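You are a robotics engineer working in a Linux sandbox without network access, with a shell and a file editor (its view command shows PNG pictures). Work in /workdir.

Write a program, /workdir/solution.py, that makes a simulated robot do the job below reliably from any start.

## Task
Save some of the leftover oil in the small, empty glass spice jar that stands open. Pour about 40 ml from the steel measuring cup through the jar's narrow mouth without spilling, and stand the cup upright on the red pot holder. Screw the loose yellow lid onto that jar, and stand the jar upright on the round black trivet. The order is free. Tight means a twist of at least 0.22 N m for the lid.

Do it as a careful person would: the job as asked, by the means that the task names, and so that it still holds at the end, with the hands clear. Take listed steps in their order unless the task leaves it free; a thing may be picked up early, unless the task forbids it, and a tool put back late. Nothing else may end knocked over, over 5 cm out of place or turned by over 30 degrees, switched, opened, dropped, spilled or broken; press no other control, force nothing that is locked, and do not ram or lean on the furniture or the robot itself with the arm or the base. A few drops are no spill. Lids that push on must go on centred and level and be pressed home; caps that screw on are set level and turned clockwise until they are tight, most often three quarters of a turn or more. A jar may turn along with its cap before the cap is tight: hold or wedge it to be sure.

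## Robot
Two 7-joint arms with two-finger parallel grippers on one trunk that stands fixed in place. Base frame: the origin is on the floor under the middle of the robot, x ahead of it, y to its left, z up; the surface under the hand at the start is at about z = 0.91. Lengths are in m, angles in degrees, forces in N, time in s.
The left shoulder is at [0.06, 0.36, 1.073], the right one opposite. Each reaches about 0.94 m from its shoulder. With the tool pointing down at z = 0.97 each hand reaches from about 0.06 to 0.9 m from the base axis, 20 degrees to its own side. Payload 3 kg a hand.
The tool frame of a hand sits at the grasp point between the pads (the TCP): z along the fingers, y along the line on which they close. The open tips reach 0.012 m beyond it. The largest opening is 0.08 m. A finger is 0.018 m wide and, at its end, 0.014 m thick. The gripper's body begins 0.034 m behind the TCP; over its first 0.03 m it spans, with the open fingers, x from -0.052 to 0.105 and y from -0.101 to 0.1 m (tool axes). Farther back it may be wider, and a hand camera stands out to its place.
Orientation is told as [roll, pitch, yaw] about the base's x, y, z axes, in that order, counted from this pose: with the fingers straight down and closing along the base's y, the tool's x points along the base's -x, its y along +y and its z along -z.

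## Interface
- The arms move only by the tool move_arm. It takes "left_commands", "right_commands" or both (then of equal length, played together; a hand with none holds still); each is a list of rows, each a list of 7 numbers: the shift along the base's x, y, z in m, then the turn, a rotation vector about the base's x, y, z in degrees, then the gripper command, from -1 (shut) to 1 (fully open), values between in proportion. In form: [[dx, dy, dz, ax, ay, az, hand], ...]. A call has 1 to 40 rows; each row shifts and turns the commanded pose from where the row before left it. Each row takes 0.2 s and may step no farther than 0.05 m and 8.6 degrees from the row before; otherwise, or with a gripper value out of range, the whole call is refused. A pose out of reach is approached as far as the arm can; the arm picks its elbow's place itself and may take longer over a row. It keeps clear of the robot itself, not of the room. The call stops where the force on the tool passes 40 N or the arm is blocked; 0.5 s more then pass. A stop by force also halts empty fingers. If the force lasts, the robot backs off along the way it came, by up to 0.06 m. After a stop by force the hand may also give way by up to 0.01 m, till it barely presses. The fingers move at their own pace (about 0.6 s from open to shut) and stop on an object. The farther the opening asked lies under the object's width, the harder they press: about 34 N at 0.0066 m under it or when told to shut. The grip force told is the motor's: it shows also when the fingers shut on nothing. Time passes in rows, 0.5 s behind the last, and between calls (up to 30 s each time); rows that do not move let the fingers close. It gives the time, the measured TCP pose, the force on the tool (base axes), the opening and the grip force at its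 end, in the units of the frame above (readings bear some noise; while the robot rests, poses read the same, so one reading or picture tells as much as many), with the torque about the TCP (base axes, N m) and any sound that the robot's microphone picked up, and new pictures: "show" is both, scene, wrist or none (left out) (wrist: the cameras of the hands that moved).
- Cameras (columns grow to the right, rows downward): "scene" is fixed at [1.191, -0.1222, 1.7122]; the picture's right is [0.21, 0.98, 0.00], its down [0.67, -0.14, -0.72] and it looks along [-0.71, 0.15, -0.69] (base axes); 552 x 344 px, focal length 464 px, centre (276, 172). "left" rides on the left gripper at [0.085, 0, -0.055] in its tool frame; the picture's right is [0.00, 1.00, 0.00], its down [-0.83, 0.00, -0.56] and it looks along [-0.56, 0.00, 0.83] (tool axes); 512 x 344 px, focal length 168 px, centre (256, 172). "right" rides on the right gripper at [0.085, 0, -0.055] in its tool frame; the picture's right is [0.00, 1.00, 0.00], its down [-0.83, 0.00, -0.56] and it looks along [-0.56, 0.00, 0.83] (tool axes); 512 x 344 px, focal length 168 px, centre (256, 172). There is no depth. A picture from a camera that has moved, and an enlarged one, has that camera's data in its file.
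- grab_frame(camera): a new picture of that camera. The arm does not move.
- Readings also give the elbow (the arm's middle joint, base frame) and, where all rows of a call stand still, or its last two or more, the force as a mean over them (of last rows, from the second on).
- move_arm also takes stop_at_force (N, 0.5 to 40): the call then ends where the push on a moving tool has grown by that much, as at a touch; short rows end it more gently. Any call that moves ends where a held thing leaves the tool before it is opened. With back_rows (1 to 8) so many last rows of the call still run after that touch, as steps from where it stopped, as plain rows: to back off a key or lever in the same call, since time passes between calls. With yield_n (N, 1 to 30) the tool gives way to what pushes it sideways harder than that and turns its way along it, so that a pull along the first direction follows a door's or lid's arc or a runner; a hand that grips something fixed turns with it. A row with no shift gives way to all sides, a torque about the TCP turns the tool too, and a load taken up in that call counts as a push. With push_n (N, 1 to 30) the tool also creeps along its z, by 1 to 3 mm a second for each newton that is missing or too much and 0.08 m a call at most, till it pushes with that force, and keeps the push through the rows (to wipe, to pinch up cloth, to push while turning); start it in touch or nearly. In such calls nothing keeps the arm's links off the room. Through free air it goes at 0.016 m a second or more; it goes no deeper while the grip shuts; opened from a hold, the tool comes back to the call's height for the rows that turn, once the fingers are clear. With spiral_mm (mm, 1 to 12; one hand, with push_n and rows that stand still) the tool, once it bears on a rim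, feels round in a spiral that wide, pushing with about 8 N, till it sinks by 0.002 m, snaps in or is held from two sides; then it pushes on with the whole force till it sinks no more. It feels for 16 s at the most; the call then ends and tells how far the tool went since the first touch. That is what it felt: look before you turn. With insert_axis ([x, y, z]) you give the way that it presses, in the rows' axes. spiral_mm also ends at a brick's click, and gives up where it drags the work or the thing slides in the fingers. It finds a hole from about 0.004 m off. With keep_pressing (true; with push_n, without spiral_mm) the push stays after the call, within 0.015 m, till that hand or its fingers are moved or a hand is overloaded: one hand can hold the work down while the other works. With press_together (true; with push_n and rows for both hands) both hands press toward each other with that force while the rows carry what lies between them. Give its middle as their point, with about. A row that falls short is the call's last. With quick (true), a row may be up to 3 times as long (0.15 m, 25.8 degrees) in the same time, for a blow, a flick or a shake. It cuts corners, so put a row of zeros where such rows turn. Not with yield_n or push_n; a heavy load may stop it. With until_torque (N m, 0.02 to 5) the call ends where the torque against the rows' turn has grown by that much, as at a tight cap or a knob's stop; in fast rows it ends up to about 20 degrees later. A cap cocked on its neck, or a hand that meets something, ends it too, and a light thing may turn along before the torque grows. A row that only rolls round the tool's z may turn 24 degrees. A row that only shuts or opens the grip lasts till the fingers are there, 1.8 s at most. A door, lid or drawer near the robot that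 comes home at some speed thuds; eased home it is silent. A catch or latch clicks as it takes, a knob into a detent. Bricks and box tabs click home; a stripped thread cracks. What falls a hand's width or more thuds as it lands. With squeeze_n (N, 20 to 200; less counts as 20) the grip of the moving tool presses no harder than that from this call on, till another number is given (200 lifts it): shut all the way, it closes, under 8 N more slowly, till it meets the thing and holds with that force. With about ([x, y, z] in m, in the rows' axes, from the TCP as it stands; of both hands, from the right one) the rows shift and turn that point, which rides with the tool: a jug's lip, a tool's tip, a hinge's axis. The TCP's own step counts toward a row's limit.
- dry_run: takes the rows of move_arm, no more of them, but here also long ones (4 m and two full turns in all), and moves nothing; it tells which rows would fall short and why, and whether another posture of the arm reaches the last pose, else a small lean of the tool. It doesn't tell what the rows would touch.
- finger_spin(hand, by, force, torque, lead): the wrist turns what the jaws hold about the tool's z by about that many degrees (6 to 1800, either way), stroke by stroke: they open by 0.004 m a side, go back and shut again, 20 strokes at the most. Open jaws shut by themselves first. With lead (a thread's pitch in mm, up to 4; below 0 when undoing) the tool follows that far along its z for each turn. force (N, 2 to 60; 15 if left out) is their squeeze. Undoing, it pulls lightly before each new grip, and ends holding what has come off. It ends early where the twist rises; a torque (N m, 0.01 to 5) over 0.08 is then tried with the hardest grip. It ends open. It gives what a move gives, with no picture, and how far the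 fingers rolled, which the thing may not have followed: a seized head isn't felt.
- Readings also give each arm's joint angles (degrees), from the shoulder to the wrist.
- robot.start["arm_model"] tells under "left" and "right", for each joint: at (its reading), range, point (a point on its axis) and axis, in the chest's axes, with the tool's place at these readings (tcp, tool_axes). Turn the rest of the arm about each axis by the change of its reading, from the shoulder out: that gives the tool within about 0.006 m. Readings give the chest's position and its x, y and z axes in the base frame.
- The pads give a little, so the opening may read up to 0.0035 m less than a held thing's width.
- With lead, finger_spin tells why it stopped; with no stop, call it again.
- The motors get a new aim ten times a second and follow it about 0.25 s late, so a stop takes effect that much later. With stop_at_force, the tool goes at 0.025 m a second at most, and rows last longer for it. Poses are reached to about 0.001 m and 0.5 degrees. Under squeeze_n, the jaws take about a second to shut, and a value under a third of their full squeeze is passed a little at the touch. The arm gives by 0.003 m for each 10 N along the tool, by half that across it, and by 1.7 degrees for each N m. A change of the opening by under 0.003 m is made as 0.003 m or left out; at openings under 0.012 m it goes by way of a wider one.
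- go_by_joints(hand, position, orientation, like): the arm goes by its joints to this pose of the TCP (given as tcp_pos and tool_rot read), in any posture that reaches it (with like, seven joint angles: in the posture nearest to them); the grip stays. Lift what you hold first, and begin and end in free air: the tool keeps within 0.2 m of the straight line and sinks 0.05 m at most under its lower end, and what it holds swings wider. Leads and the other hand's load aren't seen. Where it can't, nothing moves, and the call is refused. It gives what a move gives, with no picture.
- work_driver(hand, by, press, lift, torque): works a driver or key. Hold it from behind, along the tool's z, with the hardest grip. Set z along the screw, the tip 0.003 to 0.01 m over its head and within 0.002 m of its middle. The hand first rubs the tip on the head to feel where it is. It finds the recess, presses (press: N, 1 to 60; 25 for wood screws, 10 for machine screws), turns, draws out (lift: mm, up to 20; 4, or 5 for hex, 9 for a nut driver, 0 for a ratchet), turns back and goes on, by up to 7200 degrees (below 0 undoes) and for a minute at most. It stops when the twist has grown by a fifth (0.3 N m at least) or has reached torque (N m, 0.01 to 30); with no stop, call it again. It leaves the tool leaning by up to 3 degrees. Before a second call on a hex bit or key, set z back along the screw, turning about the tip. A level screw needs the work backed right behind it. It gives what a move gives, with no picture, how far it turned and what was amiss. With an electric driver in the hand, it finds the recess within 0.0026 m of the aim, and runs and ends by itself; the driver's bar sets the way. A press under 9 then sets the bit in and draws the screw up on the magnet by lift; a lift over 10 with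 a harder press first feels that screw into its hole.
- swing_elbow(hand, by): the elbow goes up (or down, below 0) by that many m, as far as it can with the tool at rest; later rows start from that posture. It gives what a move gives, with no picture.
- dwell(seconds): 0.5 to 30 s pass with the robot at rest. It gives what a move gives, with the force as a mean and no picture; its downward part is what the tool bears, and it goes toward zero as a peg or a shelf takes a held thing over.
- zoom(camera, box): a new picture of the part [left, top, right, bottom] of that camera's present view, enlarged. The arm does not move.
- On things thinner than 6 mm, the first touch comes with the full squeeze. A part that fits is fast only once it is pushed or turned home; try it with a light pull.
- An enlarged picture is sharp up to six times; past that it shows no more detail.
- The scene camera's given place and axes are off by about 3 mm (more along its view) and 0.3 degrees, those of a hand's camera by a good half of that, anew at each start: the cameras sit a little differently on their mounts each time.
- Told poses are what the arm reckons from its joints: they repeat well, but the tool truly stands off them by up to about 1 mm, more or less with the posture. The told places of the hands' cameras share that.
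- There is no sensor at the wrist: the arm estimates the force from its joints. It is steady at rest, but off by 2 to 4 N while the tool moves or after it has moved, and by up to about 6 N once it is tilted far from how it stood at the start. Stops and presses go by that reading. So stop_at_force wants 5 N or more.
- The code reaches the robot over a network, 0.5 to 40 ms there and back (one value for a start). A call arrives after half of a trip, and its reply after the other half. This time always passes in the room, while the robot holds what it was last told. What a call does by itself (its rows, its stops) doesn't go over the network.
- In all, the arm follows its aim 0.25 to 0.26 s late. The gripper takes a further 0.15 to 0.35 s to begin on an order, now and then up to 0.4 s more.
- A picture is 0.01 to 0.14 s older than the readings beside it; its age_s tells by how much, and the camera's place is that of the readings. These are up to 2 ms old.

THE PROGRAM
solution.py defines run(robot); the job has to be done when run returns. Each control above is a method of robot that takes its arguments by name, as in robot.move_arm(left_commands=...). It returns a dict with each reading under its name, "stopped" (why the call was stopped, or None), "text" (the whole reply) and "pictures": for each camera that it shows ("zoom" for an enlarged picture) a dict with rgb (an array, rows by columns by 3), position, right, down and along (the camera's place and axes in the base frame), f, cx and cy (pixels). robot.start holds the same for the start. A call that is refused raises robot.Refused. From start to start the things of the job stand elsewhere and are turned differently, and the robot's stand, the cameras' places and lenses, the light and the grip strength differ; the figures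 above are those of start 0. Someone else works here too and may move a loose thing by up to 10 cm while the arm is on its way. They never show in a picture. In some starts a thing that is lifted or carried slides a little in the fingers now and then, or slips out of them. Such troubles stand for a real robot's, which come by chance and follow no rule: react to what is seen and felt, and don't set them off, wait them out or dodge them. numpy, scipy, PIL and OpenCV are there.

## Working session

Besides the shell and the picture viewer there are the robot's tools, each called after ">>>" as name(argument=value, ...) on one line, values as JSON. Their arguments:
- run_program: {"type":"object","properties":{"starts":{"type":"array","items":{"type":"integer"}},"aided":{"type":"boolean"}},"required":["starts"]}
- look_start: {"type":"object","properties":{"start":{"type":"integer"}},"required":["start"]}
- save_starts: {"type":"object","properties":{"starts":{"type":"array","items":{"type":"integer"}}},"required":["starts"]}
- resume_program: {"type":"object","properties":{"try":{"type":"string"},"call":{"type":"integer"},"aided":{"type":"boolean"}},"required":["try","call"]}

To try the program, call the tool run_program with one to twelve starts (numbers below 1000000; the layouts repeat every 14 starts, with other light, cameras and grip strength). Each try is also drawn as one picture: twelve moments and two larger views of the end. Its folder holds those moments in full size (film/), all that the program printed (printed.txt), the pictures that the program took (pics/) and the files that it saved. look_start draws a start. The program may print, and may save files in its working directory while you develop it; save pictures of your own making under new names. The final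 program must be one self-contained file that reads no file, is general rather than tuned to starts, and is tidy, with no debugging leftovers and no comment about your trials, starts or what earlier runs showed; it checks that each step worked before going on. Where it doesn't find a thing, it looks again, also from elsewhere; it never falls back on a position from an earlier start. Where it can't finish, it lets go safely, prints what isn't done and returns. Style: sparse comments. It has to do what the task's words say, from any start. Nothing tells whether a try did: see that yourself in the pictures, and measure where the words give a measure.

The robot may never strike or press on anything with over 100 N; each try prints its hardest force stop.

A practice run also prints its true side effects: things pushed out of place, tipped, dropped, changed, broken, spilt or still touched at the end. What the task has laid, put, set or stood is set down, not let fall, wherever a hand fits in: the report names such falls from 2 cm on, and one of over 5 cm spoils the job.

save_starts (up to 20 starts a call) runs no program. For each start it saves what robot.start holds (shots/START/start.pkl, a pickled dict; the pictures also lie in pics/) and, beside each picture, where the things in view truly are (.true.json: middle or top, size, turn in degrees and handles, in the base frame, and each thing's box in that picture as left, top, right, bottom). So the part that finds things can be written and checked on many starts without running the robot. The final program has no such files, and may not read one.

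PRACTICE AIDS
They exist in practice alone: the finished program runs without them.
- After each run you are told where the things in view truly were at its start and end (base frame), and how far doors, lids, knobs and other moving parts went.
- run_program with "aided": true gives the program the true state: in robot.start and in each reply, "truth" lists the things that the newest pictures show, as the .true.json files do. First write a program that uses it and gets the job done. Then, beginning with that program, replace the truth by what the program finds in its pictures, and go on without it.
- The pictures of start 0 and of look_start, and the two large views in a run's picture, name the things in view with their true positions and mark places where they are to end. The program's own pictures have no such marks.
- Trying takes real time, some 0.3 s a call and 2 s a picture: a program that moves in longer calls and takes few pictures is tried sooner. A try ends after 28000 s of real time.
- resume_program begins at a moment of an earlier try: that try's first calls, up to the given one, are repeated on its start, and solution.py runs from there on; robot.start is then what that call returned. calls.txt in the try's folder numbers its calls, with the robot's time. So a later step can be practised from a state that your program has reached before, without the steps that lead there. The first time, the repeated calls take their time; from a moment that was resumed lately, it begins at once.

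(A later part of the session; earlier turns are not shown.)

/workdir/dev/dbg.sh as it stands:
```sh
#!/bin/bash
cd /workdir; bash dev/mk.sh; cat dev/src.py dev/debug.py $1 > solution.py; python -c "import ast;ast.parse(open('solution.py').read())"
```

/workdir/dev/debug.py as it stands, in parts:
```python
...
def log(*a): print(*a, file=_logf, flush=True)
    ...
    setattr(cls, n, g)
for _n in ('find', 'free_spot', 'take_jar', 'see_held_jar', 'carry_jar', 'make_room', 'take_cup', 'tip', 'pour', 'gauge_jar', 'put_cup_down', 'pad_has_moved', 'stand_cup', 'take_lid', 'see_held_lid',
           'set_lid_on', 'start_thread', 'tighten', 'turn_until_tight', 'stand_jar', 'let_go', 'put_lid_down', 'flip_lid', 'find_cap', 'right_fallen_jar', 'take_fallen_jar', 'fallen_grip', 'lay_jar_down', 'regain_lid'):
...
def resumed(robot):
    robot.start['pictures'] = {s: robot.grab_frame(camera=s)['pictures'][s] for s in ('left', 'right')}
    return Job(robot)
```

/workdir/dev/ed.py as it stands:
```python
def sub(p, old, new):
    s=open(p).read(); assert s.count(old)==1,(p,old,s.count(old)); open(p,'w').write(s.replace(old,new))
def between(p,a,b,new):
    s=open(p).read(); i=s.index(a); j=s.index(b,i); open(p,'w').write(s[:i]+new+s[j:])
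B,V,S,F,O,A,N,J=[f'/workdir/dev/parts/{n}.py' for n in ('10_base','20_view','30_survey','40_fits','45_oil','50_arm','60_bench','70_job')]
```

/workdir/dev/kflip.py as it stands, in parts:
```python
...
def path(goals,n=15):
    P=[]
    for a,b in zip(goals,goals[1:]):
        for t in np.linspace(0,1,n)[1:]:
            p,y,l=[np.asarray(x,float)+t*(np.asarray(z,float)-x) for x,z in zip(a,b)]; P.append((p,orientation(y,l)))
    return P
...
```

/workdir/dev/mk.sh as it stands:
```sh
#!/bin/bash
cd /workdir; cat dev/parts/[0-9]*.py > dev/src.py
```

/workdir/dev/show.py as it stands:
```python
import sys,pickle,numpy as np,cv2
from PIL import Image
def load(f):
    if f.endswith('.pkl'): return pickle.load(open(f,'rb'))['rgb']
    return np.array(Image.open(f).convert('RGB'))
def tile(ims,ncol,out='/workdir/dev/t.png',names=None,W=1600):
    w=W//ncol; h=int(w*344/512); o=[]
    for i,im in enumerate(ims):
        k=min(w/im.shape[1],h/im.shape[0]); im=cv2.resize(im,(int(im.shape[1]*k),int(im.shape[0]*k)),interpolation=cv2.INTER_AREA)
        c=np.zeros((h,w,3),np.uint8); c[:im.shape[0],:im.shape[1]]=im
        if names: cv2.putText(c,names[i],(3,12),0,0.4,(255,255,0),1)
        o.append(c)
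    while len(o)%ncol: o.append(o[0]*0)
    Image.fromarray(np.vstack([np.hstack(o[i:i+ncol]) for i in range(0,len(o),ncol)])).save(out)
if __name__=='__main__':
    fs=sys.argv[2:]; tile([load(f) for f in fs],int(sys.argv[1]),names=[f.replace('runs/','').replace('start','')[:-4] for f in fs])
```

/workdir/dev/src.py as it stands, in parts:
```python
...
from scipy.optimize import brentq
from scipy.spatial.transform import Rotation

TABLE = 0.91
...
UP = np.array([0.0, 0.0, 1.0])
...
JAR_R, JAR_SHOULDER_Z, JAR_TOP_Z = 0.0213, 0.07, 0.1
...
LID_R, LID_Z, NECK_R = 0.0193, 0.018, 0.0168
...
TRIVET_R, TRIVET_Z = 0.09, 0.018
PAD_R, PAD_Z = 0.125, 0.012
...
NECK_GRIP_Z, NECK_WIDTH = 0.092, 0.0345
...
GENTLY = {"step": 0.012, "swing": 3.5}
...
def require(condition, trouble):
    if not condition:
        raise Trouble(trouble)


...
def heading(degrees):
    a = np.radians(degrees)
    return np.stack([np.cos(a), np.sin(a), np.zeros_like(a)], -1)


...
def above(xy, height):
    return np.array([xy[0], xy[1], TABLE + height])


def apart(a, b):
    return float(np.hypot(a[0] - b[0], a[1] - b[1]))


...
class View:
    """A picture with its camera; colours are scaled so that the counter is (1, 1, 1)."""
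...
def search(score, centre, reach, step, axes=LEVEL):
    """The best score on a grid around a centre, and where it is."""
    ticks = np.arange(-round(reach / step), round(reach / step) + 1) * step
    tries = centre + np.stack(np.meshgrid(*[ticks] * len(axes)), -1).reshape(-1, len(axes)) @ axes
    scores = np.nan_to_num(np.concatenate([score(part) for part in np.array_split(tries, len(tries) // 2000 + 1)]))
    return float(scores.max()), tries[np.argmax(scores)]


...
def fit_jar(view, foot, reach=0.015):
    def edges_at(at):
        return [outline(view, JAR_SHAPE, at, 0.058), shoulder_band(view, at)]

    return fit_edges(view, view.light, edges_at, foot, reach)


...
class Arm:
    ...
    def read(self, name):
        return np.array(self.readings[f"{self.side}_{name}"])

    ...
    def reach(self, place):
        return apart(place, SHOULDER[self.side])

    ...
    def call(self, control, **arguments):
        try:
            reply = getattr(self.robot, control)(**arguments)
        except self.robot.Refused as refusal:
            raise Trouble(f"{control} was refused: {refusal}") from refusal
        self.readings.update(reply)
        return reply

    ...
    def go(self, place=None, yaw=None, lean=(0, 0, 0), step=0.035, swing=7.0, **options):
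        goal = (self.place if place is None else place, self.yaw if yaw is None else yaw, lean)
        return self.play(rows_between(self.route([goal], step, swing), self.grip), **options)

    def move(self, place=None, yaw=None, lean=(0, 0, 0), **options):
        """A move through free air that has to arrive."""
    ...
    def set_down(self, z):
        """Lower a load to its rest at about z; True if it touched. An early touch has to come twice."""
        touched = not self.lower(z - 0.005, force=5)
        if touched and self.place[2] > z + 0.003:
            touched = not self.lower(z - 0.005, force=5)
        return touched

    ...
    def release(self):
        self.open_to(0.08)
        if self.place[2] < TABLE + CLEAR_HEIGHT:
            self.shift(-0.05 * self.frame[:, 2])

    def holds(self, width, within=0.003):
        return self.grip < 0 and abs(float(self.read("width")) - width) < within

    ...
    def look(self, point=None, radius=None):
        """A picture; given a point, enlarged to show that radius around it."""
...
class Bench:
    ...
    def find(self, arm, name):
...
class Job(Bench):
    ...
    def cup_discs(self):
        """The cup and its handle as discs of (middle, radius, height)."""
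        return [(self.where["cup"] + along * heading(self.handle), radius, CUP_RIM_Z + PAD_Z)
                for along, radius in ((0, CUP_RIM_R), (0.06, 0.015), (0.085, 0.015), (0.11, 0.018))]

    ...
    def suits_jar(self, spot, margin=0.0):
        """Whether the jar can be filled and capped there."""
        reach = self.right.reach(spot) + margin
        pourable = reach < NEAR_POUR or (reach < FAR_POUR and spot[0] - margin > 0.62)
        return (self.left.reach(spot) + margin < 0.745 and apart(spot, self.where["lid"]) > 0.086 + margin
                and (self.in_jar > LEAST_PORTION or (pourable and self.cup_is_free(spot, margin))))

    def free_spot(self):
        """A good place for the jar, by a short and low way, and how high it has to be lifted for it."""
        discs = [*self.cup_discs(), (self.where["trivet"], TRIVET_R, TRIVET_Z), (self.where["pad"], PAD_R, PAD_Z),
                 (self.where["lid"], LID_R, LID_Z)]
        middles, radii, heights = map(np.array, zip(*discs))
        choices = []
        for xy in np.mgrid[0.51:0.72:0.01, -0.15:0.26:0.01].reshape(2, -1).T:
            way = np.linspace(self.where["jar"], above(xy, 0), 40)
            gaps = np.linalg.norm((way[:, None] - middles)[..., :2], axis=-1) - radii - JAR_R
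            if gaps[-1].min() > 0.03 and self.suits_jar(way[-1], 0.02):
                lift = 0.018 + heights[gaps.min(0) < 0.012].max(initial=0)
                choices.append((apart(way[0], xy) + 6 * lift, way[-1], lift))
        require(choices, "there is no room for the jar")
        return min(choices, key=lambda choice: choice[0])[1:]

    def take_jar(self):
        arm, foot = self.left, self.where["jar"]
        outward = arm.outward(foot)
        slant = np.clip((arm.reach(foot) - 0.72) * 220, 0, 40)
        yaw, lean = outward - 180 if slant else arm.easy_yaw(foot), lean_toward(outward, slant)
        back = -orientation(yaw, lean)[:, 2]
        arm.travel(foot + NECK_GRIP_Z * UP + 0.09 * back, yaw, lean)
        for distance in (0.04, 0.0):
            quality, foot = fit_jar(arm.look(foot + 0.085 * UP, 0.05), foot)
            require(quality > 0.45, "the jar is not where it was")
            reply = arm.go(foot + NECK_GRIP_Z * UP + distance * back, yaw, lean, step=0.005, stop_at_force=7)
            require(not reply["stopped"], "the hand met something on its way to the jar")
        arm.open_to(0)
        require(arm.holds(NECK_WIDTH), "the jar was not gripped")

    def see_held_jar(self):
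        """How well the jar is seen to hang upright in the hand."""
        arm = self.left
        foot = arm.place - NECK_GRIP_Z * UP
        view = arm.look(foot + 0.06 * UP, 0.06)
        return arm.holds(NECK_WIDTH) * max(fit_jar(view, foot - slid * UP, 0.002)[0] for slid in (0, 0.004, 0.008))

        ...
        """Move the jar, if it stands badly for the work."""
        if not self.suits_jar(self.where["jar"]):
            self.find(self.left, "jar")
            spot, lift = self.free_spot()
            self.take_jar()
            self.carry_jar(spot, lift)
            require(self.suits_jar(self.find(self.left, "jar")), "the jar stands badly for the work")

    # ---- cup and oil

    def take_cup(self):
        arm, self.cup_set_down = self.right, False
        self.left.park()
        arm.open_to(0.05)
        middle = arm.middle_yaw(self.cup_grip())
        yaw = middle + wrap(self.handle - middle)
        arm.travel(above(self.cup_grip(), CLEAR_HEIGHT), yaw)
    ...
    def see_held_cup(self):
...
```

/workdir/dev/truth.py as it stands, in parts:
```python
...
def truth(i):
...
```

View /workdir/dev/t.png

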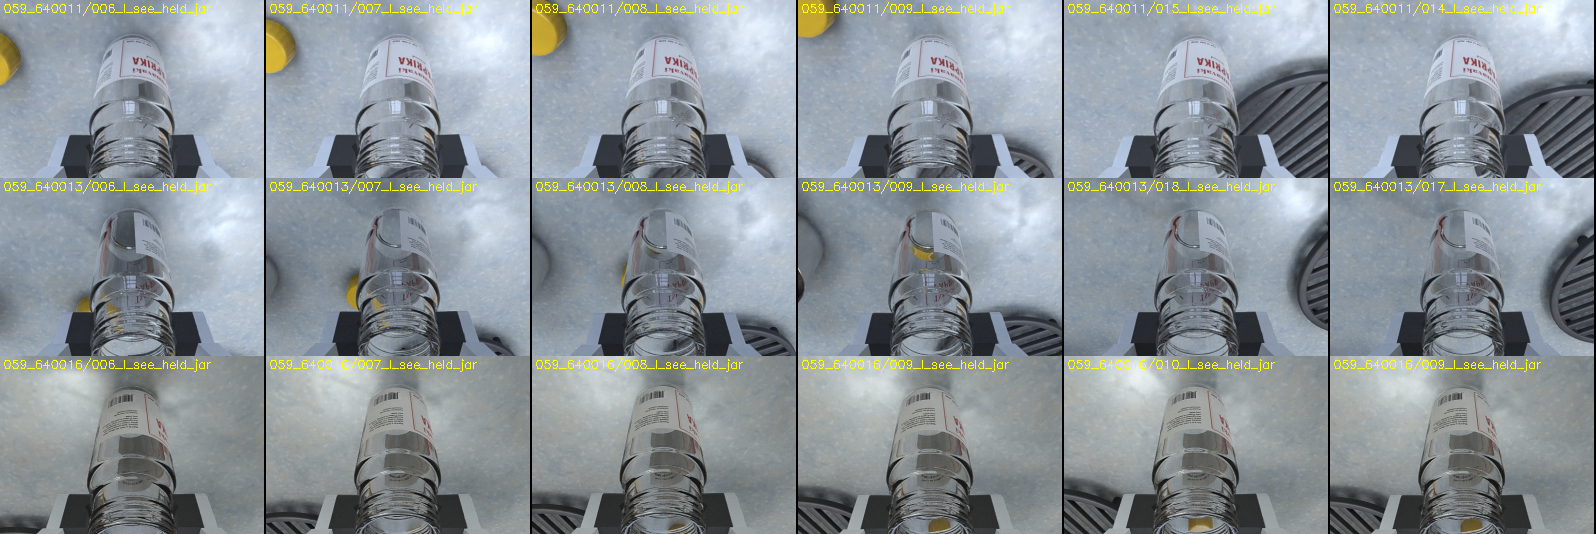

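```bash
cd /workdir && cat > dev/theld9.py <<'E'
import sys,pickle,numpy as np,cv2,time
sys.path.insert(0,'dev')
from src import *
S=np.arange(0,0.021,0.004)
for f in sys.argv[1:]:
    d=pickle.load(open(f,'rb'))
    v=View(d,white=d['white'])
    guess=d['place']-NECK_GRIP_Z*UP
    t0=time.time()
    q=[fit_jar(v,guess-s*UP,0.003)[0] for s in S]
    print(f[14:24],np.round(q,2),'best',S[np.argmax(q)],round(time.time()-t0,2))
E
python dev/theld9.py runs/058_start530017/*{2,4,6,8,0}_l*.pkl runs/059_start530015/*see_held_jar.pkl $(for s in 530017 530022 640011 640013 640016; do ls runs/059_start$s/*see_held_jar.pkl | sed -n '1,3p;$p'; done)
```

```text
530017/002 [0.61 0.54 0.37 0.06 0.11 0.2 ] best 0.0 0.14
530017/004 [0.13 0.1  0.28 0.3  0.66 0.62] best 0.016 0.14
530017/006 [0.13 0.14 0.12 0.17 0.19 0.26] best 0.02 0.13
530017/008 [0.15 0.15 0.15 0.17 0.13 0.24] best 0.02 0.13
530017/010 [0.14 0.17 0.15 0.17 0.16 0.22] best 0.02 0.12
530015/006 [0.16 0.35 0.31 0.15 0.12 0.09] best 0.004 0.13
530015/007 [0.23 0.18 0.29 0.12 0.11 0.1 ] best 0.008 0.13
530015/008 [0.24 0.28 0.28 0.13 0.1  0.11] best 0.008 0.13
530015/009 [0.23 0.12 0.28 0.22 0.1  0.11] best 0.008 0.13
530015/016 [0.35 0.35 0.31 0.08 0.12 0.08] best 0.0 0.12
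530015/017 [0.18 0.26 0.26 0.1  0.09 0.12] best 0.004 0.13
530015/018 [0.17 0.24 0.28 0.08 0.09 0.12] best 0.008 0.13
530015/019 [0.17 0.2  0.07 0.11 0.18 0.51] best 0.02 0.13
530017/006 [0.64 0.54 0.44 0.28 0.13 0.26] best 0.0 0.12
530017/007 [0.32 0.72 0.47 0.43 0.33 0.15] best 0.004 0.12
530017/008 [0.35 0.7  0.48 0.45 0.37 0.14] best 0.004 0.12
530017/012 [0.38 0.62 0.47 0.45 0.33 0.14] best 0.004 0.12
530022/007 [0.44 0.52 0.38 0.31 0.07 0.12] best 0.004 0.12
530022/008 [0.42 0.7  0.45 0.25 0.09 0.1 ] best 0.004 0.12
530022/009 [0.42 0.72 0.46 0.27 0.1  0.11] best 0.004 0.12
530022/012 [0.27 0.61 0.57 0.3  0.11 0.12] best 0.004 0.12
640011/006 [0.34 0.36 0.21 0.17 0.14 0.13] best 0.004 0.13
640011/007 [0.32 0.36 0.24 0.13 0.15 0.09] best 0.004 0.13
640011/008 [0.34 0.35 0.23 0.16 0.17 0.09] best 0.004 0.13
640011/015 [0.36 0.38 0.24 0.12 0.16 0.13] best 0.004 0.13
640013/006 [0.26 0.3  0.33 0.2  0.13 0.12] best 0.008 0.13
640013/007 [0.1  0.16 0.3  0.25 0.12 0.1 ] best 0.008 0.14
640013/008 [0.21 0.25 0.32 0.14 0.11 0.17] best 0.008 0.15
640013/018 [0.16 0.25 0.31 0.28 0.22 0.11] best 0.008 0.15
640016/006 [0.44 0.3  0.27 0.19 0.18 0.14] best 0.0 0.15
640016/007 [0.34 0.4  0.23 0.22 0.13 0.16] best 0.004 0.15
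640016/008 [0.33 0.37 0.23 0.23 0.19 0.16] best 0.004 0.15
640016/010 [0.33 0.39 0.23 0.23 0.19 0.18] best 0.004 0.15
```

```bash
cd /workdir && grep -H "left the tool\|slipped\|does not sit" runs/*/printed.txt | sed 's/runs.//; s/.printed.txt//' | cut -c1-150; ls runs | wc -l; python - <<'E'
import glob,re
for f in sorted(glob.glob('/workdir/runs/*/log.txt')):
    s=open(f).read()
    sag=re.findall(r'fit_held_cup \[\] -> \(([0-9.]+), array\(\[([^\]]*)\]\), array\(\[([^\]]*)\]\)',s)
    if not sag: continue
    import numpy as np
    A=np.array([[float(x) for x in b.split(',')]+[float(x) for x in c.split(',')] for a,b,c in sag])
    d=np.abs(np.diff(A,axis=0))
    if len(d) and (d[:,:3].max()>0.002 or d[:,3:].max()>3 or abs(A[:,3:]).max()>6): print(f[14:-8],len(A),'first',A[0].round(4),'maxstep',d.max(0).round(4),'at',d[:,:3].max(1).argmax(),d[:,3:].max(1).argmax())
E
```

```text
015_start3:Trying again: the cup does not sit well in the hand.
015_start3:Stopped: the cup does not sit well in the hand.
030_start28:Trying again: the cup does not sit well in the hand.
030_start35:Trying again: the cup does not sit well in the hand.
031_start29:Trying again: stopped in row 8 (right hand): the held thing left the tool.
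031_start33:Trying again: stopped in row 4 (left hand): the held thing left the tool.
032_start32:Trouble: stopped in row 2 (left hand): the held thing left the tool.
033_start205:Trouble: stopped in row 5 (right hand): the held thing left the tool.
033_start205:Trouble: stopped in row 9 (right hand): the held thing left the tool.
033_start207:Trouble: stopped in row 5 (left hand): the held thing left the tool.
033_start207:Trouble: stopped in row 19 (left hand): the held thing left the tool.
036_start202:Trouble: stopped in row 7 (right hand): the held thing left the tool.
041_start260007:Trouble: stopped in row 4 (left hand): the held thing left the tool.
041_start260007:Trouble: the lid slipped out of the hand.
049_start260007:Trouble: the lid does not sit well in the hand.
049_start260007:Trouble: stopped in row 25 (left hand): the held thing left the tool.
050_start310004:Trouble: stopped in row 10 (right hand): the held thing left the tool.
053_start260007:[0.62, 0.28] -60 trouble stopped in row 6 (left hand): the held thing left the tool
056_start530015:Trouble: the jar slipped out of the hand.
056_start530022:Trouble: stopped in row 30 (right hand): the held thing left the tool.
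059_start640013:Trouble: stopped in row 16 (right hand): the held thing left the tool.
248
036_start300 23 first [ 5.3700e-02  1.3000e-03  3.7000e-03  0.0000e+00 -3.8197e+00  0.0000e+00] maxstep [1.1000e-03 2.1000e-03 2.1000e-03 4.4563e+00 3.3953e+00 0.0000e+00] at 20 20
036_start301 24 first [ 0.0529  0.     -0.0016  0.     -0.3183  0.    ] maxstep [1.5000e-03 5.0000e-04 8.8000e-03 1.4854e+00 7.6394e+00 0.0000e+00] at 0 0
036_start302 24 first [ 5.3600e-02  3.0000e-04 -1.8000e-03  0.0000e+00  1.1671e+00  0.0000e+00] maxstep [5.0000e-04 6.0000e-04 3.0000e-03 7.4270e-01 3.3953e+00 0.0000e+00] at 22 21
036_start307 24 first [ 0.0546 -0.0013 -0.003   0.     -0.2122  0.    ] maxstep [1.0000e-03 9.0000e-04 3.5000e-03 5.3050e-01 3.5014e+00 0.0000e+00] at 21 21
036_start308 25 first [ 5.3300e-02 -5.0000e-04 -3.5000e-03  0.0000e+00  1.2732e+00  0.0000e+00] maxstep [3.0000e-04 3.0000e-04 3.2000e-03 7.4270e-01 3.6075e+00 0.0000e+00] at 22 22
036_start309 24 first [ 5.390e-02  1.000e-04 -1.500e-03  0.000e+00  7.427e-01  0.000e+00] maxstep [8.0000e-04 4.0000e-04 9.0000e-04 8.4880e-01 3.5014e+00 0.0000e+00] at 22 22
059_start530017 24 first [ 0.054  -0.0004 -0.002   0.      0.2122  0.    ] maxstep [5.0000e-04 3.0000e-04 4.8000e-03 7.4270e-01 5.6234e+00 0.0000e+00] at 21 21
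059_start530022 25 first [ 0.0542  0.0001 -0.0026  0.      0.      0.    ] maxstep [7.0000e-04 9.0000e-04 3.7000e-03 1.8037e+00 5.4113e+00 0.0000e+00] at 22 22
059_start640011 24 first [ 5.4500e-02  1.0000e-04 -1.7000e-03  0.0000e+00 -1.2732e+00  0.0000e+00] maxstep [2.80000e-03 5.00000e-04 1.23000e-02 1.16710e+00 1.42179e+01 0.00000e+00] at 0 21
059_start640016 25 first [ 5.530e-02  5.000e-04 -1.700e-03  0.000e+00 -1.061e+00  0.000e+00] maxstep [7.0000e-04 6.0000e-04 3.9000e-03 1.2732e+00 1.8038e+00 0.0000e+00] at 0 0
```

```bash
cd /workdir && python - <<'E'
import glob,re,numpy as np
n=0
for f in sorted(glob.glob('/workdir/runs/*/log.txt')):
    s=open(f).read()
    sag=re.findall(r'fit_held_cup \[\] -> \(([0-9.]+), array\(\[([^\]]*)\]\), array\(\[([^\]]*)\]\)',s)
    if len(sag)<15: continue
    A=np.array([[float(x) for x in b.split(',')]+[float(x) for x in c.split(',')] for a,b,c in sag])
    g=re.search(r'right open_to \[0.0\].* w ([0-9.]+) g ([0-9.]+)',s)
    print(f[14:-8].ljust(18),g and g.groups(),'sag y',A[[0,1,2,-4,-3,-2,-1],4].round(0),'rim z mm',(1000*A[[0,1,2,-4,-3,-2,-1],2]).round(0))
E
```

```text
036_start202       ('0.0166', '40.3') sag y [ 0. -2.  0. -0. -0.  0. -1.] rim z mm [-2. -2. -1. -1. -1. -1. -1.]
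036_start300       ('0.0166', '36.3') sag y [ -4.  -7.  -7.  -8.  -8. -10.  -9.] rim z mm [4. 6. 6. 7. 6. 7. 8.]
036_start301       ('0.0167', '40.3') sag y [ -0.  -8.  -9. -11. -10. -12. -10.] rim z mm [-2.  7.  7.  8.  8.  8.  8.]
036_start302       ('0.0164', '43.5') sag y [ 1.  1.  1. -1. -1. -4. -7.] rim z mm [-2. -2. -3. -2. -1.  1.  4.]
036_start303       ('0.0165', '41.4') sag y [-0. -2. -1. -1. -1. -3. -6.] rim z mm [-1. -1. -2. -1. -1. -0. -0.]
036_start304       ('0.0167', '28.5') sag y [-3. -3. -3. -5. -5. -5. -5.] rim z mm [1. 2. 2. 4. 4. 4. 4.]
036_start305       ('0.0165', '42.8') sag y [-1.  0.  0. -0. -0.  0. -2.] rim z mm [-2. -2. -2. -2. -2. -2. -2.]
036_start306       ('0.0166', '30.1') sag y [ 1.  0. -0. -4. -5. -3. -6.] rim z mm [-3. -3. -3.  0.  0.  0.  1.]
036_start307       ('0.0168', '23.6') sag y [-0. -1. -1. -3. -3. -7. -7.] rim z mm [-3. -1. -1. -0. -0.  3.  4.]
036_start308       ('0.0165', '40.0') sag y [ 1. -0. -2. -1. -1. -4. -5.] rim z mm [-4. -2. -2. -2. -2.  2.  2.]
036_start309       ('0.0168', '36.5') sag y [ 1. -0. -0. -1. -0.  1. -3.] rim z mm [-2. -1. -1. -1. -1. -1. -0.]
036_start310       ('0.0166', '31.8') sag y [ 1.  1.  1. -0. -1. -1. -0.] rim z mm [-2. -2. -2. -1. -1. -1. -1.]
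059_start530017    ('0.0167', '27.8') sag y [  0.   0.   1.  -5.  -5. -11. -11.] rim z mm [-2. -2. -2.  4.  4.  8.  8.]
059_start530022    ('0.0167', '32.2') sag y [  0.  -0.  -1.  -5.  -5. -10.  -8.] rim z mm [-3. -1. -1.  3.  3.  6.  6.]
059_start640011    ('0.0168', '24.1') sag y [ -1. -15. -11. -13. -14. -29. -27.] rim z mm [-2. 11. 11. 12. 12. 23. 21.]
059_start640016    ('0.0168', '24.8') sag y [-1. -3. -5. -6. -6. -6. -7.] rim z mm [-2.  2.  3.  5.  5.  5.  6.]
```

```bash
cd /workdir && cat dev/parts/45_oil.py | sed -n 1,60p; python dev/show.py 4 $(ls runs/059_start640011/*see_held_cup.pkl | sed -n '1,2p;21,24p') runs/059_start640013/02[23]*.pkl
```

```text
def fit_held_cup(view, place, frame):
    """Quality, the rim's middle and the rotation by which the cup sags, both in the tool's frame.

    A roll about the handle shows at the edge of the copper or glaring floor, once that is clear of the oil.
    """
    light = view.light
    floor = view.copper + np.maximum(light, 0)
    arc, dry = heading(np.arange(-160, 161, 3.0)), heading(np.arange(35, 146, 3.0))

    def score(tries, width, with_floor):
        axes = Rotation.from_rotvec(tries[:, 3:] / -CUP_GRIP).as_matrix() @ frame.T
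        middles = place + tries[:, None, :3] @ axes
        rim = contrast(view, light, middles + CUP_RIM_R * arc @ axes, width * arc @ axes)
        total = known_mean(np.tanh(abs(rim).T / 0.3))
        if with_floor:
            edge = middles + ((CUP_FLOOR_R - 5e-4) * dry + CUP_DEPTH * UP) @ axes
            total -= 0.5 * known_mean(np.tanh(contrast(view, floor, edge, 0.001 * dry @ axes).T / 0.3))
        return total

    roll = [3] if frame[2, 1] > 0.45 else []
    free = [0, 1, 2, 4] + roll
    best = np.array([CUP_GRIP, 0, CUP_GRIP_Z - CUP_RIM_Z, 0, -0.011, 0])
    for reach, step, width, loose in ((0.019, 5e-4, 5e-4, [0, 4]), (0.004, 8e-4, 5e-4, free[:4]),
                                      (0.008, 2e-4, 3e-4, roll), (0.0012, 4e-4, 3e-4, free), (2e-4, 1e-4, 3e-4, free)):
        if loose:
            best = search(lambda tries: score(tries, width, 3 in loose), best, reach, step, np.eye(6)[loose])[1]
    sag = np.degrees(best[3:] / CUP_GRIP)
    return float(score(best[None], 3e-4, False)[0]), turn(sag, 1) @ best[:3], sag


# ---------------------------------------------------------------- oil
# The cup's frame has its origin in the middle of the rim and its z toward the floor.

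def wall_radius(depth):
    return np.interp(depth, [0, CUP_DEPTH], [CUP_MOUTH_R, CUP_FLOOR_R])


def oil_below(up, level):
    depths = (np.arange(100) + 0.5) * CUP_DEPTH / 100
    radii = wall_radius(depths)
    cut = np.clip((level - up[2] * depths) / (np.hypot(up[0], up[1]) + 1e-9) / radii, -1, 1)
    return 1e6 * CUP_DEPTH * np.mean(radii ** 2 * (np.pi - np.arccos(cut) + cut * np.sqrt(1 - cut ** 2)))


def oil_kept(tilt):
    up = turn([1, 0, 0], tilt) @ -UP
    return oil_below(up, -CUP_MOUTH_R * up[1] - RUN_OFF)


def tilt_keeping(volume):
    return brentq(lambda tilt: oil_kept(tilt) - np.clip(volume, 0.5, 190), 1, 90)


def fit_cup_oil(view, middle, axes):
    """Quality and volume of the oil in the tilted cup, from its shore line on wall and floor."""
    oily, up = view.oily, axes[2]
    slope = np.hypot(up[0], up[1])
    uphill = up * [1, 1, 0] / slope
```

View /workdir/dev/t.png

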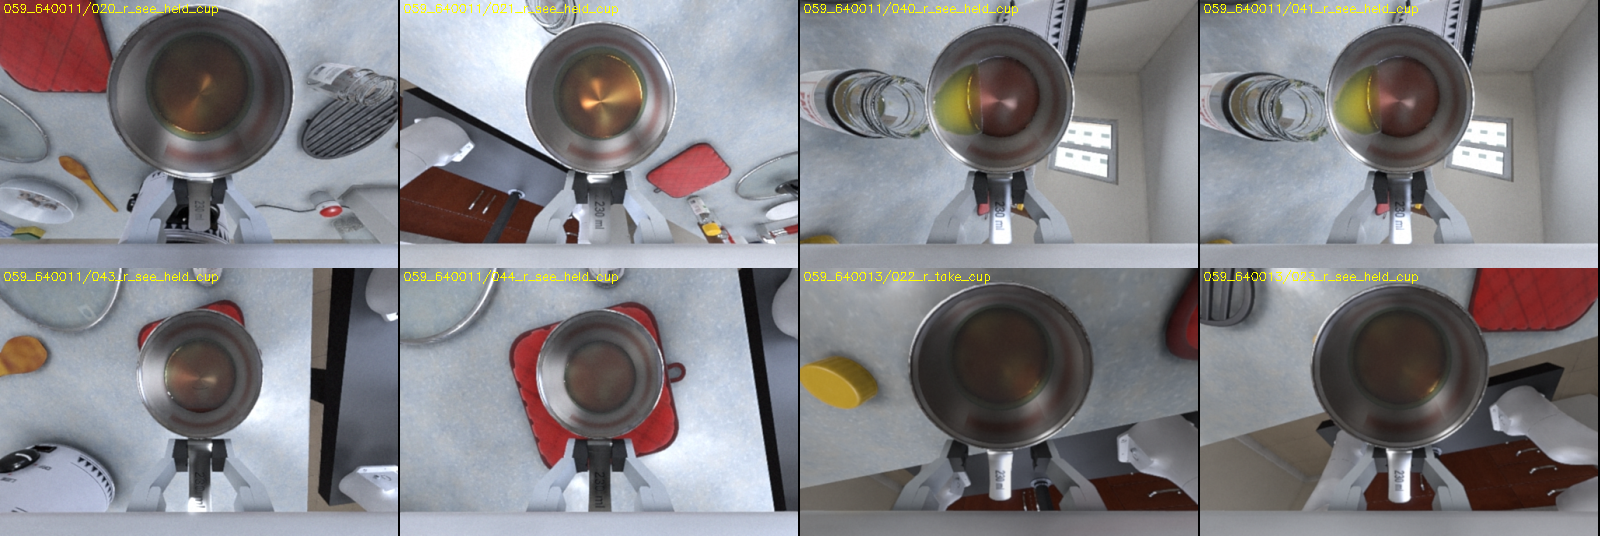

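```bash
cd /workdir && cat > /tmp/e3.py <<'E'
import sys; sys.path.insert(0,'dev')
from ed import *
sub(B,'from scipy.spatial.transform import Rotation\n','from scipy.sparse.csgraph import dijkstra\nfrom scipy.spatial import KDTree\nfrom scipy.spatial.transform import Rotation\n')
between(J,'    def free_spot(self):','    def take_jar(self):','''    def way_for_jar(self):
        """Short legs to a good place for the jar, round the other things if it can be, and just high enough."""
        jar = self.where["jar"]
        discs = [*self.cup_discs(), (self.where["trivet"], TRIVET_R, TRIVET_Z), (self.where["pad"], PAD_R, PAD_Z),
                 (self.where["lid"], LID_R, LID_Z)]
        middles, radii, heights = map(np.array, zip(*discs))
        (x0, y0), (x1, y1) = np.minimum(jar[:2], [0.51, -0.15]), np.maximum(jar[:2], [0.72, 0.26])
        cells = [jar[:2], *np.mgrid[x0:x1:0.01, y0:y1:0.01].reshape(2, -1).T]
        cells = np.array([xy for xy in cells if self.left.reach(xy) <= max(self.left.reach(jar), 0.745)])
        gaps = np.linalg.norm(cells[:, None] - middles[:, :2], axis=-1) - radii - JAR_R
        under = np.where(gaps < np.clip(gaps[0] - 0.002, 0.004, 0.016), heights, 0).max(1)
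        tree = KDTree(cells)
        legs = tree.sparse_distance_matrix(tree, 0.023).tocsr().multiply(1 + 1000 * under).tocsr()
        cost, before = dijkstra(legs, indices=0, return_predecessors=True)
        good = [i for i, xy in enumerate(cells) if xy[0] > 0.5 and gaps[i].min() > 0.03 and self.suits_jar(xy, 0.02)]
        require(good, "there is no room for the jar")
        way = [min(good, key=lambda i: cost[i])]
        while way[0] > 0:
            way.insert(0, before[way[0]])
        return [above(xy, NECK_GRIP_Z + 0.018 + under[way].max()) for xy in cells[way]]

''')
between(J,'    def see_held_jar(self):','    # ---- cup and oil','''    def jar_hangs_well(self):
        arm, slides = self.left, np.arange(6) * 0.004
        foot = arm.place - NECK_GRIP_Z * UP
        view = arm.look(foot + 0.06 * UP, 0.06)
        return arm.holds(NECK_WIDTH) and max(slides, key=lambda by: fit_jar(view, foot - by * UP, 0.003)[0]) < 0.014

    def carry_jar(self, way):
        """Each leg is checked, since a jar that has slid down to the counter would be dragged over."""
        arm = self.left
        yaw, lean = arm.yaw, arm.lean
        for place in way:
            if arm.go(place, yaw, lean, step=0.004, stop_at_force=10)["stopped"] or not self.jar_hangs_well():
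                break
        self.where["jar"] = above(arm.place, 0)
        if arm.holds(NECK_WIDTH):
            arm.set_down(TABLE + NECK_GRIP_Z)
        arm.release()

    def make_room(self):
        """Move the jar, if it stands badly for the work."""
        if not self.suits_jar(self.where["jar"]):
            self.find(self.left, "jar")
            way = self.way_for_jar()
            self.take_jar()
            self.carry_jar(way)
            require(self.suits_jar(self.find(self.left, "jar")), "the jar stands badly for the work")

''')
sub('/workdir/dev/debug.py',"'find', 'free_spot', 'take_jar', 'see_held_jar', 'carry_jar',","'find', 'way_for_jar', 'take_jar', 'jar_hangs_well', 'carry_jar',")
E
python /tmp/e3.py && bash dev/mk.sh && awk 'length>120' dev/src.py; cat dev/tspot.py | head -30; ls shots | head -3; ls shots | wc -l; cat dev/truth.py | head -30; grep -n "move_arm" runs/059_start640011/calls.txt | sed -n 40,70p | tr '\n' ';'; grep -n "right open_to \[0.0\]" runs/059_start640011/log.txt | head -1
```

```text
import sys; sys.path.insert(0,'dev')
import src
from src import *; from truth import *
class R: start={}
for far in (0.82,):
  src.FAR_POUR=far; print('far',far)
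  for i in range(14):
    T=truth(i); j=Job(R()); j.where={k:above(T[k],0) for k in('jar','cup','lid','pad','trivet')}; j.handle_votes[int(T['yaw']%360*2)]=1
    ok=j.suits_jar(j.where['jar']); s=None if ok else j.free_spot()
    spot=j.where['jar'] if ok else s[0]
    print(i,T['jar'],'stays' if ok else f'-> {s[0][:2].round(2)} lift {s[1]:.3f}',f'R {j.right.reach(spot):.3f} L {j.left.reach(spot):.3f} lid {apart(spot,T["lid"]):.3f} cupgap {hand_gap(j.cup_grip(),j.handle,spot):.3f}')
0
1
10
40
import json,pickle,numpy as np,glob
def truth(i):
    T={}
    for k in range(i%14,40,14):
      for c in('scene','left','right'):
        for t in json.load(open(f'/workdir/shots/{k}/pics/000_{c}.true.json'))['things']:
            if 'centre' not in t: continue
            n=t['name']
            if n=='lid' and t['centre'][2]>0.95: n='lid2'
            T[n]=t
    c=T['measuring cup']; d=np.array([np.cos(np.radians(c['yaw'])),np.sin(np.radians(c['yaw']))])
    return dict(cup=np.array(c['centre'][:2])-0.0435*d,yaw=c['yaw'],jar=np.array(T['paprika jar']['centre'][:2]),lid=np.array(T['lid']['centre'][:2]),
        pad=np.array(T['pot holder']['centre'][:2]),trivet=np.array(T['trivet']['centre'][:2]),all=T)
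def start(i): return pickle.load(open(f'/workdir/shots/{i}/start.pkl','rb'))
91:91 111.8 s move_arm;92:92 120.3 s move_arm;93:93 125.4 s move_arm;96:96 129.8 s move_arm;99:99 133.7 s move_arm;102:102 137.6 s move_arm;105:105 141.4 s move_arm;108:108 145.7 s move_arm;111:111 150.1 s move_arm;114:114 160.6 s move_arm;117:117 171.0 s move_arm;120:120 181.5 s move_arm;123:123 191.8 s move_arm;126:126 202.1 s move_arm;129:129 212.1 s move_arm;132:132 222.5 s move_arm;135:135 232.5 s move_arm;138:138 242.8 s move_arm;141:141 252.8 s move_arm;144:144 263.1 s move_arm;147:147 272.9 s move_arm;150:150 282.9 s move_arm;153:153 292.9 s move_arm;157:157 306.8 s move_arm;158:158 313.9 s move_arm;159:159 322.4 s move_arm;160:160 323.6 s move_arm;162:162 327.8 s move_arm;167:167 334.9 s move_arm;170:170 338.8 s move_arm;171:171 339.9 s move_arm;112:       . right open_to [0.0] {} at [ 0.691  -0.0517  0.9596] yaw 1.0 w 0.0168 g 24.1 F [1.1 0.4 2.4] Tz 0.01 0.19 t=104
```

```bash
cd /workdir && cat > dev/tspot.py <<'E'
import sys,time; sys.path.insert(0,'dev')
from src import *; from truth import *
from show import tile
class R: start={}
def job(T):
    j=Job(R()); j.where={k:above(T[k],0) for k in('jar','cup','lid','pad','trivet')}; j.handle_votes[int(T['yaw']%360*2)]=1; return j
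ims=[]
def draw(j,way):
    im=np.full((344,512,3),255,np.uint8); P=lambda p:(int(256-p[1]*550),int(344-(p[0]-0.3)*550))
    for m,r,_ in [*j.cup_discs(),(j.where['trivet'],TRIVET_R,0),(j.where['pad'],PAD_R,0),(j.where['lid'],LID_R,0)]: cv2.circle(im,P(m),int(r*550),(90,90,90),-1)
    for p in way: cv2.circle(im,P(p),int(JAR_R*550),(255,0,0),1)
    cv2.circle(im,P(way[0]),int(JAR_R*550),(0,0,255),2); ims.append(im)
for i in range(14):
    T=truth(i); j=job(T)
    if j.suits_jar(j.where['jar']): continue
    t=time.time(); w=j.way_for_jar(); draw(j,w)
    print(i,T['jar'],'->',w[-1].round(3),len(w),'legs',round(time.time()-t,2),'s')
rng=np.random.default_rng(0); lifts=[];bad=0;n=0
for k in range(500):
    T=dict(truth(k%14)) if k<14 else dict(TT[k%14]); 
    if k==0: TT=[truth(i) for i in range(14)]
    name=rng.choice(['jar','cup','lid','trivet']); T[name]=T[name]+rng.uniform(0.03,0.1)*heading(rng.uniform(0,360))[:2]
    j=job(T); jar=j.where['jar']
    if min(apart(jar,m)-r-JAR_R for m,r,_ in [*j.cup_discs(),(j.where['trivet'],TRIVET_R,0),(j.where['pad'],PAD_R,0),(j.where['lid'],LID_R,0)])<0.01 or j.suits_jar(jar): continue
    n+=1
    try:
        w=j.way_for_jar(); lifts.append(round(w[0][2]-TABLE-NECK_GRIP_Z,3))
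        if (lifts[-1]>0.02 or len(w)>17) and len(ims)<16: draw(j,w)
    except Trouble: bad+=1
print(n,'no room',bad,np.unique(lifts,return_counts=True))
tile(ims,4)
E
python dev/tspot.py; sed -n 72,90p runs/059_start640011/calls.txt | tr '\n' ';'
cat > dev/p_sq.py <<'E'


def run(robot):
    for n in (None, 60, 150, 200):
        r = robot.move_arm(right_commands=[[0,0,0,0,0,0,-0.2]]*3)
        r = robot.move_arm(right_commands=[[0,0,0,0,0,0,-1]]*8, **({} if n is None else {'squeeze_n': n}))
        print(n, r['right_width'], r['right_gripper_force'])
E
bash dev/dbg.sh dev/p_sq.py
```

```text
1 [0.525 0.224] -> [0.65 0.17 1.02] 8 legs 0.04 s
3 [0.386 0.151] -> [0.576 0.05  1.02 ] 14 legs 0.06 s
5 [0.794 0.037] -> [0.72 0.07 1.02] 5 legs 0.03 s
6 [0.717 0.169] -> [0.68 0.14 1.02] 4 legs 0.03 s
9 [0.553 0.009] -> [0.59 0.03 1.02] 3 legs 0.04 s
10 [ 0.758 -0.015] -> [0.7  0.02 1.02] 5 legs 0.04 s
11 [0.768 0.04 ] -> [0.72 0.08 1.02] 5 legs 0.04 s
12 [0.787 0.09 ] -> [0.72 0.09 1.02] 5 legs 0.05 s
293 no room 1 (array([0.018, 0.036]), array([284,   8]))
72 84.0 s go_by_joints;73 84.7 s move_arm;74 86.0 s move_arm;75 89.4 s go_by_joints;76 90.9 s move_arm;77 91.9 s dwell;78 91.9 s zoom;79 92.8 s move_arm;80 96.8 s move_arm;81 97.8 s dwell;82 97.8 s zoom;83 98.9 s move_arm;84 101.1 s move_arm;85 102.1 s dwell;86 102.1 s grab_frame;87 103.5 s move_arm;88 107.3 s move_arm;89 108.4 s dwell;90 108.4 s grab_frame;
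```

View /workdir/dev/t.png

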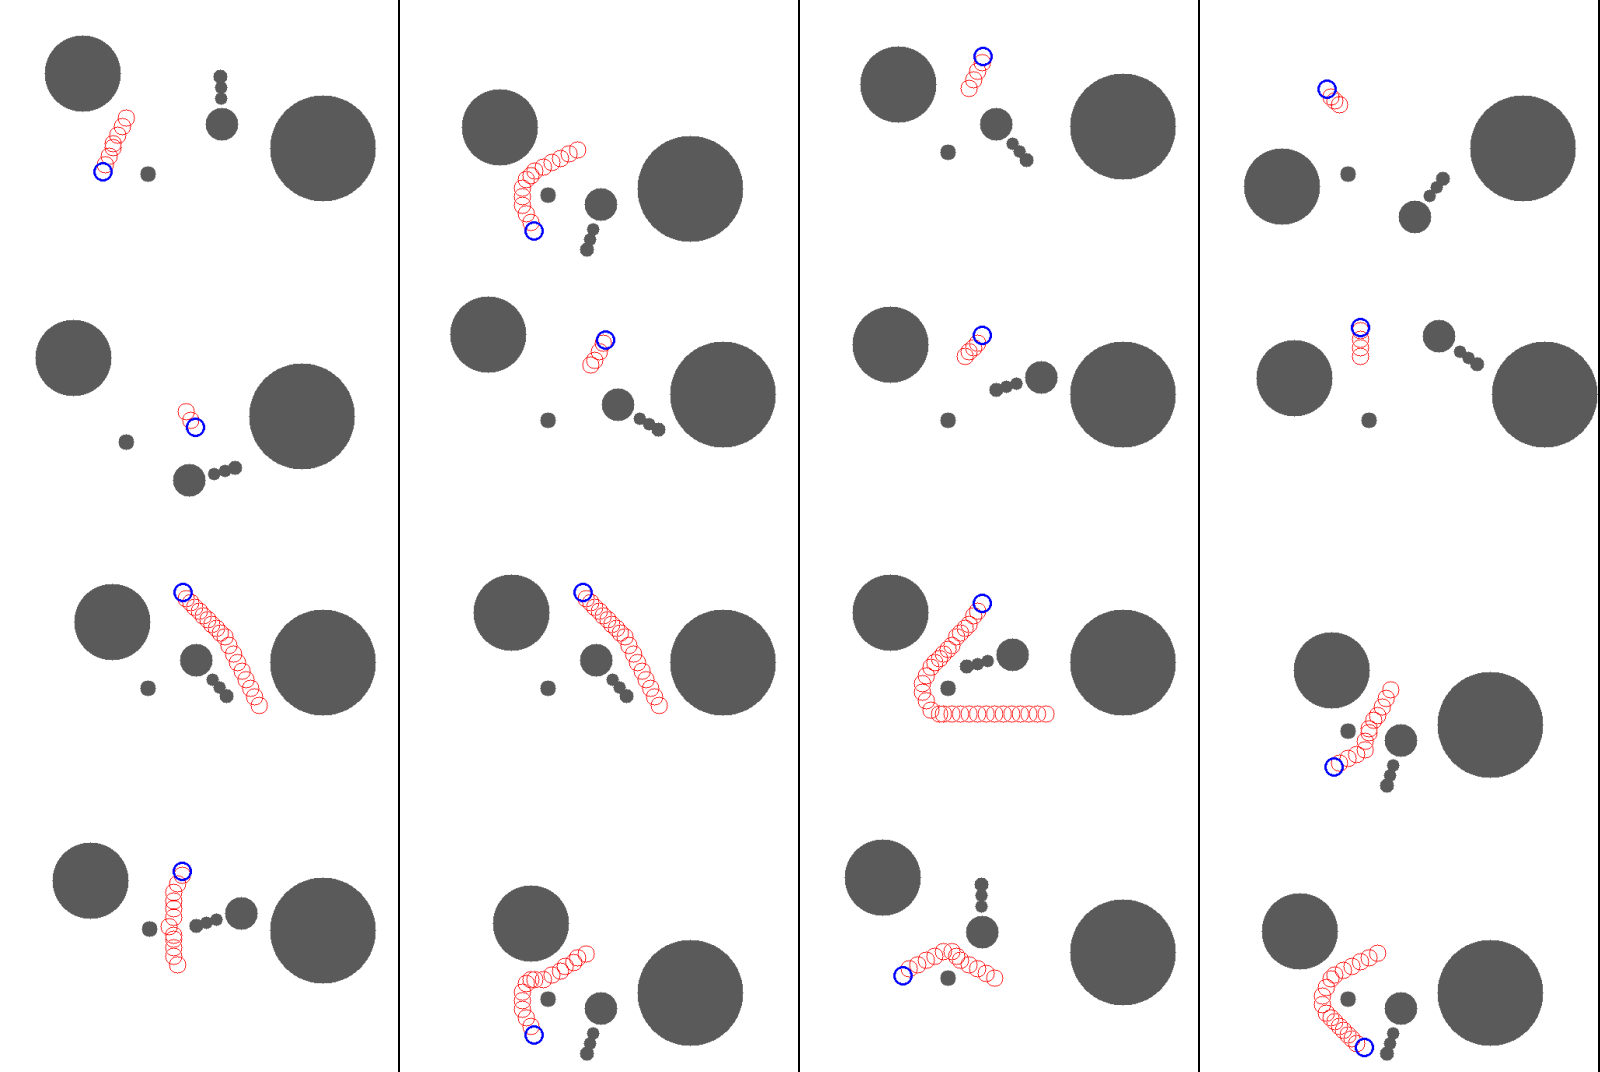

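>>> resume_program(try="059_start640011", call=86)

```text
start 640011: the program ran to its end; ended at 119 s after 8 calls; force stops 0; side effects: measuring cup is still touched; picture: runs/060_start640011/film.png
truly, at the start (base frame, m): measuring cup middle [0.679, -0.052, 0.936], turned 1.0 degrees; paprika jar middle [0.525, 0.224, 0.96], turned -126.0 degrees; pot holder middle [0.58, -0.29, 0.916], turned 90.0 degrees; trivet top [0.754, 0.271, 0.928], turned 148.0 degrees; lid middle [0.54, -0.43, 1.004], turned 90.0 degrees; lid middle [0.52, 0.12, 0.919], turned 90.0 degrees; oregano jar middle [0.54, -0.43, 0.96], turned 90.0 degrees; stoneware crock middle [1.0, -0.1, 1.043], turned -19.0 degrees
truly, at the end (base frame, m): measuring cup middle [0.679, -0.052, 0.936], turned 2.0 degrees; paprika jar middle [0.65, 0.161, 0.96], turned -126.0 degrees; pot holder middle [0.58, -0.29, 0.916], turned 90.0 degrees; trivet top [0.754, 0.271, 0.928], turned 148.0 degrees; lid middle [0.52, 0.12, 0.919], turned 90.0 degrees; slow cooker middle [1.0, -0.1, 0.998], turned -19.0 degrees; stoneware crock middle [1.0, -0.1, 1.043], turned -19.0 degrees; trivet middle [0.754, 0.271, 0.919], turned 148.0 degrees; bamboo spoon middle [1.0, -0.385, 0.914], turned -173.0 degrees
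truly, parts that move: heat dial turns from 0 (shut) to 180 (open) degrees: 0 at the start, 0 to 0 on the way, 0 at the end; kitchen timer's dial turns from 0 (shut) to 355 (open) degrees: 0 at the start, 0 to 0 on the way, 0 at the end
None 0.0168 24.2
60 0.0171 24.3
150 0.0168 23.9
200 0.0168 24.0
```

```bash
cd /workdir && cat > /tmp/e4.py <<'E'
import sys; sys.path.insert(0,'dev')
from ed import *
sub(J,'''and self.suits_jar(xy, 0.02)]''','''and self.suits_jar(xy, 0.008)]''')
sub(J,'''        way = [min(good, key=lambda i: cost[i])]''','''        way = [min(good, key=lambda i: cost[i] - 0.1 * self.suits_jar(cells[i], 0.02))]''')
E
python /tmp/e4.py && bash dev/mk.sh && awk 'length>120' dev/src.py; python dev/tspot.py
```

```text
1 [0.525 0.224] -> [0.65 0.17 1.02] 8 legs 0.04 s
3 [0.386 0.151] -> [0.576 0.05  1.02 ] 14 legs 0.07 s
5 [0.794 0.037] -> [0.72 0.07 1.02] 5 legs 0.04 s
6 [0.717 0.169] -> [0.68 0.14 1.02] 4 legs 0.04 s
9 [0.553 0.009] -> [0.59 0.03 1.02] 3 legs 0.05 s
10 [ 0.758 -0.015] -> [0.7  0.02 1.02] 5 legs 0.04 s
11 [0.768 0.04 ] -> [0.72 0.08 1.02] 5 legs 0.04 s
12 [0.787 0.09 ] -> [0.72 0.09 1.02] 5 legs 0.05 s
293 no room 0 (array([0.018, 0.036]), array([287,   6]))
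```

```bash
cd /workdir && grep -n "fit_held_cup\|look right see_held_cup" runs/059_start640011/log.txt | sed -n '1,4p;43,48p' | cut -c1-200; python - <<'E'
import pickle,glob
d=pickle.load(open(sorted(glob.glob('/workdir/runs/059_start640011/*r_see_held_cup.pkl'))[0],'rb')); print(repr(d['mount']),repr(d['white']))
E
cat > dev/p_sag.py <<'E'


def run(robot):
    job = resumed(robot); R = job.right; R.grip = -1.0
    d = _pickle.load(open(sorted(__import__('glob').glob('/workdir/runs/059_start640011/*r_see_held_cup.pkl'))[0], 'rb')) if 0 else None
    R.mount, R.white = MOUNT, WHITE
    def show(tag):
        job.see_held_cup(); print(tag.ljust(22), f't={R.readings["time"]:.0f}', R.place, f'yaw {R.yaw:.0f}', 'sag', job.sag.round(1), 'rim', job.rim.round(4), R.read('width'))
    show('start')
    R.call('dwell', seconds=10); show('dwell 10')
    p = R.place
    R.move(p + [-0.04, 0.2, 0], **GENTLY); show('shift')
    R.move(p, **GENTLY); show('shift back')
    R.move(yaw=R.yaw + 90, **GENTLY); show('yaw +90')
    R.move(yaw=R.yaw + 90, **GENTLY); show('yaw +90')
    R.move(yaw=R.yaw - 90, **GENTLY); show('yaw -90')
    R.move(yaw=R.yaw - 90, **GENTLY); show('yaw -90')
E
```

```text
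113:[020] t=108 look right see_held_cup at [ 0.6909 -0.0509  1.1096] yaw 1 q [26 28  0 73  0 78 25] elb [ 0.26 -0.26  1.31] {}
114:      fit_held_cup [] -> (0.8209462388653621, array([ 0.0545,  0.0001, -0.0017]), array([ 0.    , -1.2732,  0.    ]))
116:[021] t=126 look right see_held_cup at [0.5936 0.0528 1.1059] yaw 221 q [  14   24   29   83  -12   75 -176] elb [ 0.24 -0.27  1.33] {}
117:      fit_held_cup [] -> (0.8543731119031104, array([0.0544, 0.0001, 0.0106]), array([  0.    , -14.8545,   0.    ]))
211:[041] t=294 look right see_held_cup at [0.6209 0.1104 1.0579] yaw 230 q [  45   36   11   82  -76   82 -147] elb [ 0.22 -0.17  1.28] {}
212:      fit_held_cup [] -> (0.8199533480350102, array([ 0.0538, -0.0004,  0.0123]), array([ -0.9549, -14.3239,   0.    ]))
221:[043] t=330 look right see_held_cup at [ 0.5975 -0.2488  1.0918] yaw 75 q [  2   3  14 111 -14  73 -54] elb [ 0.16 -0.34  1.38] {}
222:      fit_held_cup [] -> (0.7790213611638435, array([0.051 , 0.0001, 0.0233]), array([  0.    , -28.5418,   0.    ]))
223:[044] t=336 look right see_held_cup at [ 0.5983 -0.2477  0.994 ] yaw 75 q [  6  14  14 110 -27  74 -42] elb [ 0.21 -0.32  1.36] {}
224:      fit_held_cup [] -> (0.7594837652188595, array([0.0513, 0.0001, 0.0214]), array([  0.    , -26.8441,   0.    ]))
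array([ 0.0849 , -0.00055, -0.05445]) array([171.48438, 180.16895, 192.23438], dtype=float32)
```

```bash
cd /workdir && sed -i '/_pickle.load/d; s/MOUNT, WHITE/np.array([0.0849, -0.00055, -0.05445]), (171.5, 180.2, 192.2)/' dev/p_sag.py && bash dev/dbg.sh dev/p_sag.py
```

```text
(no output)
```

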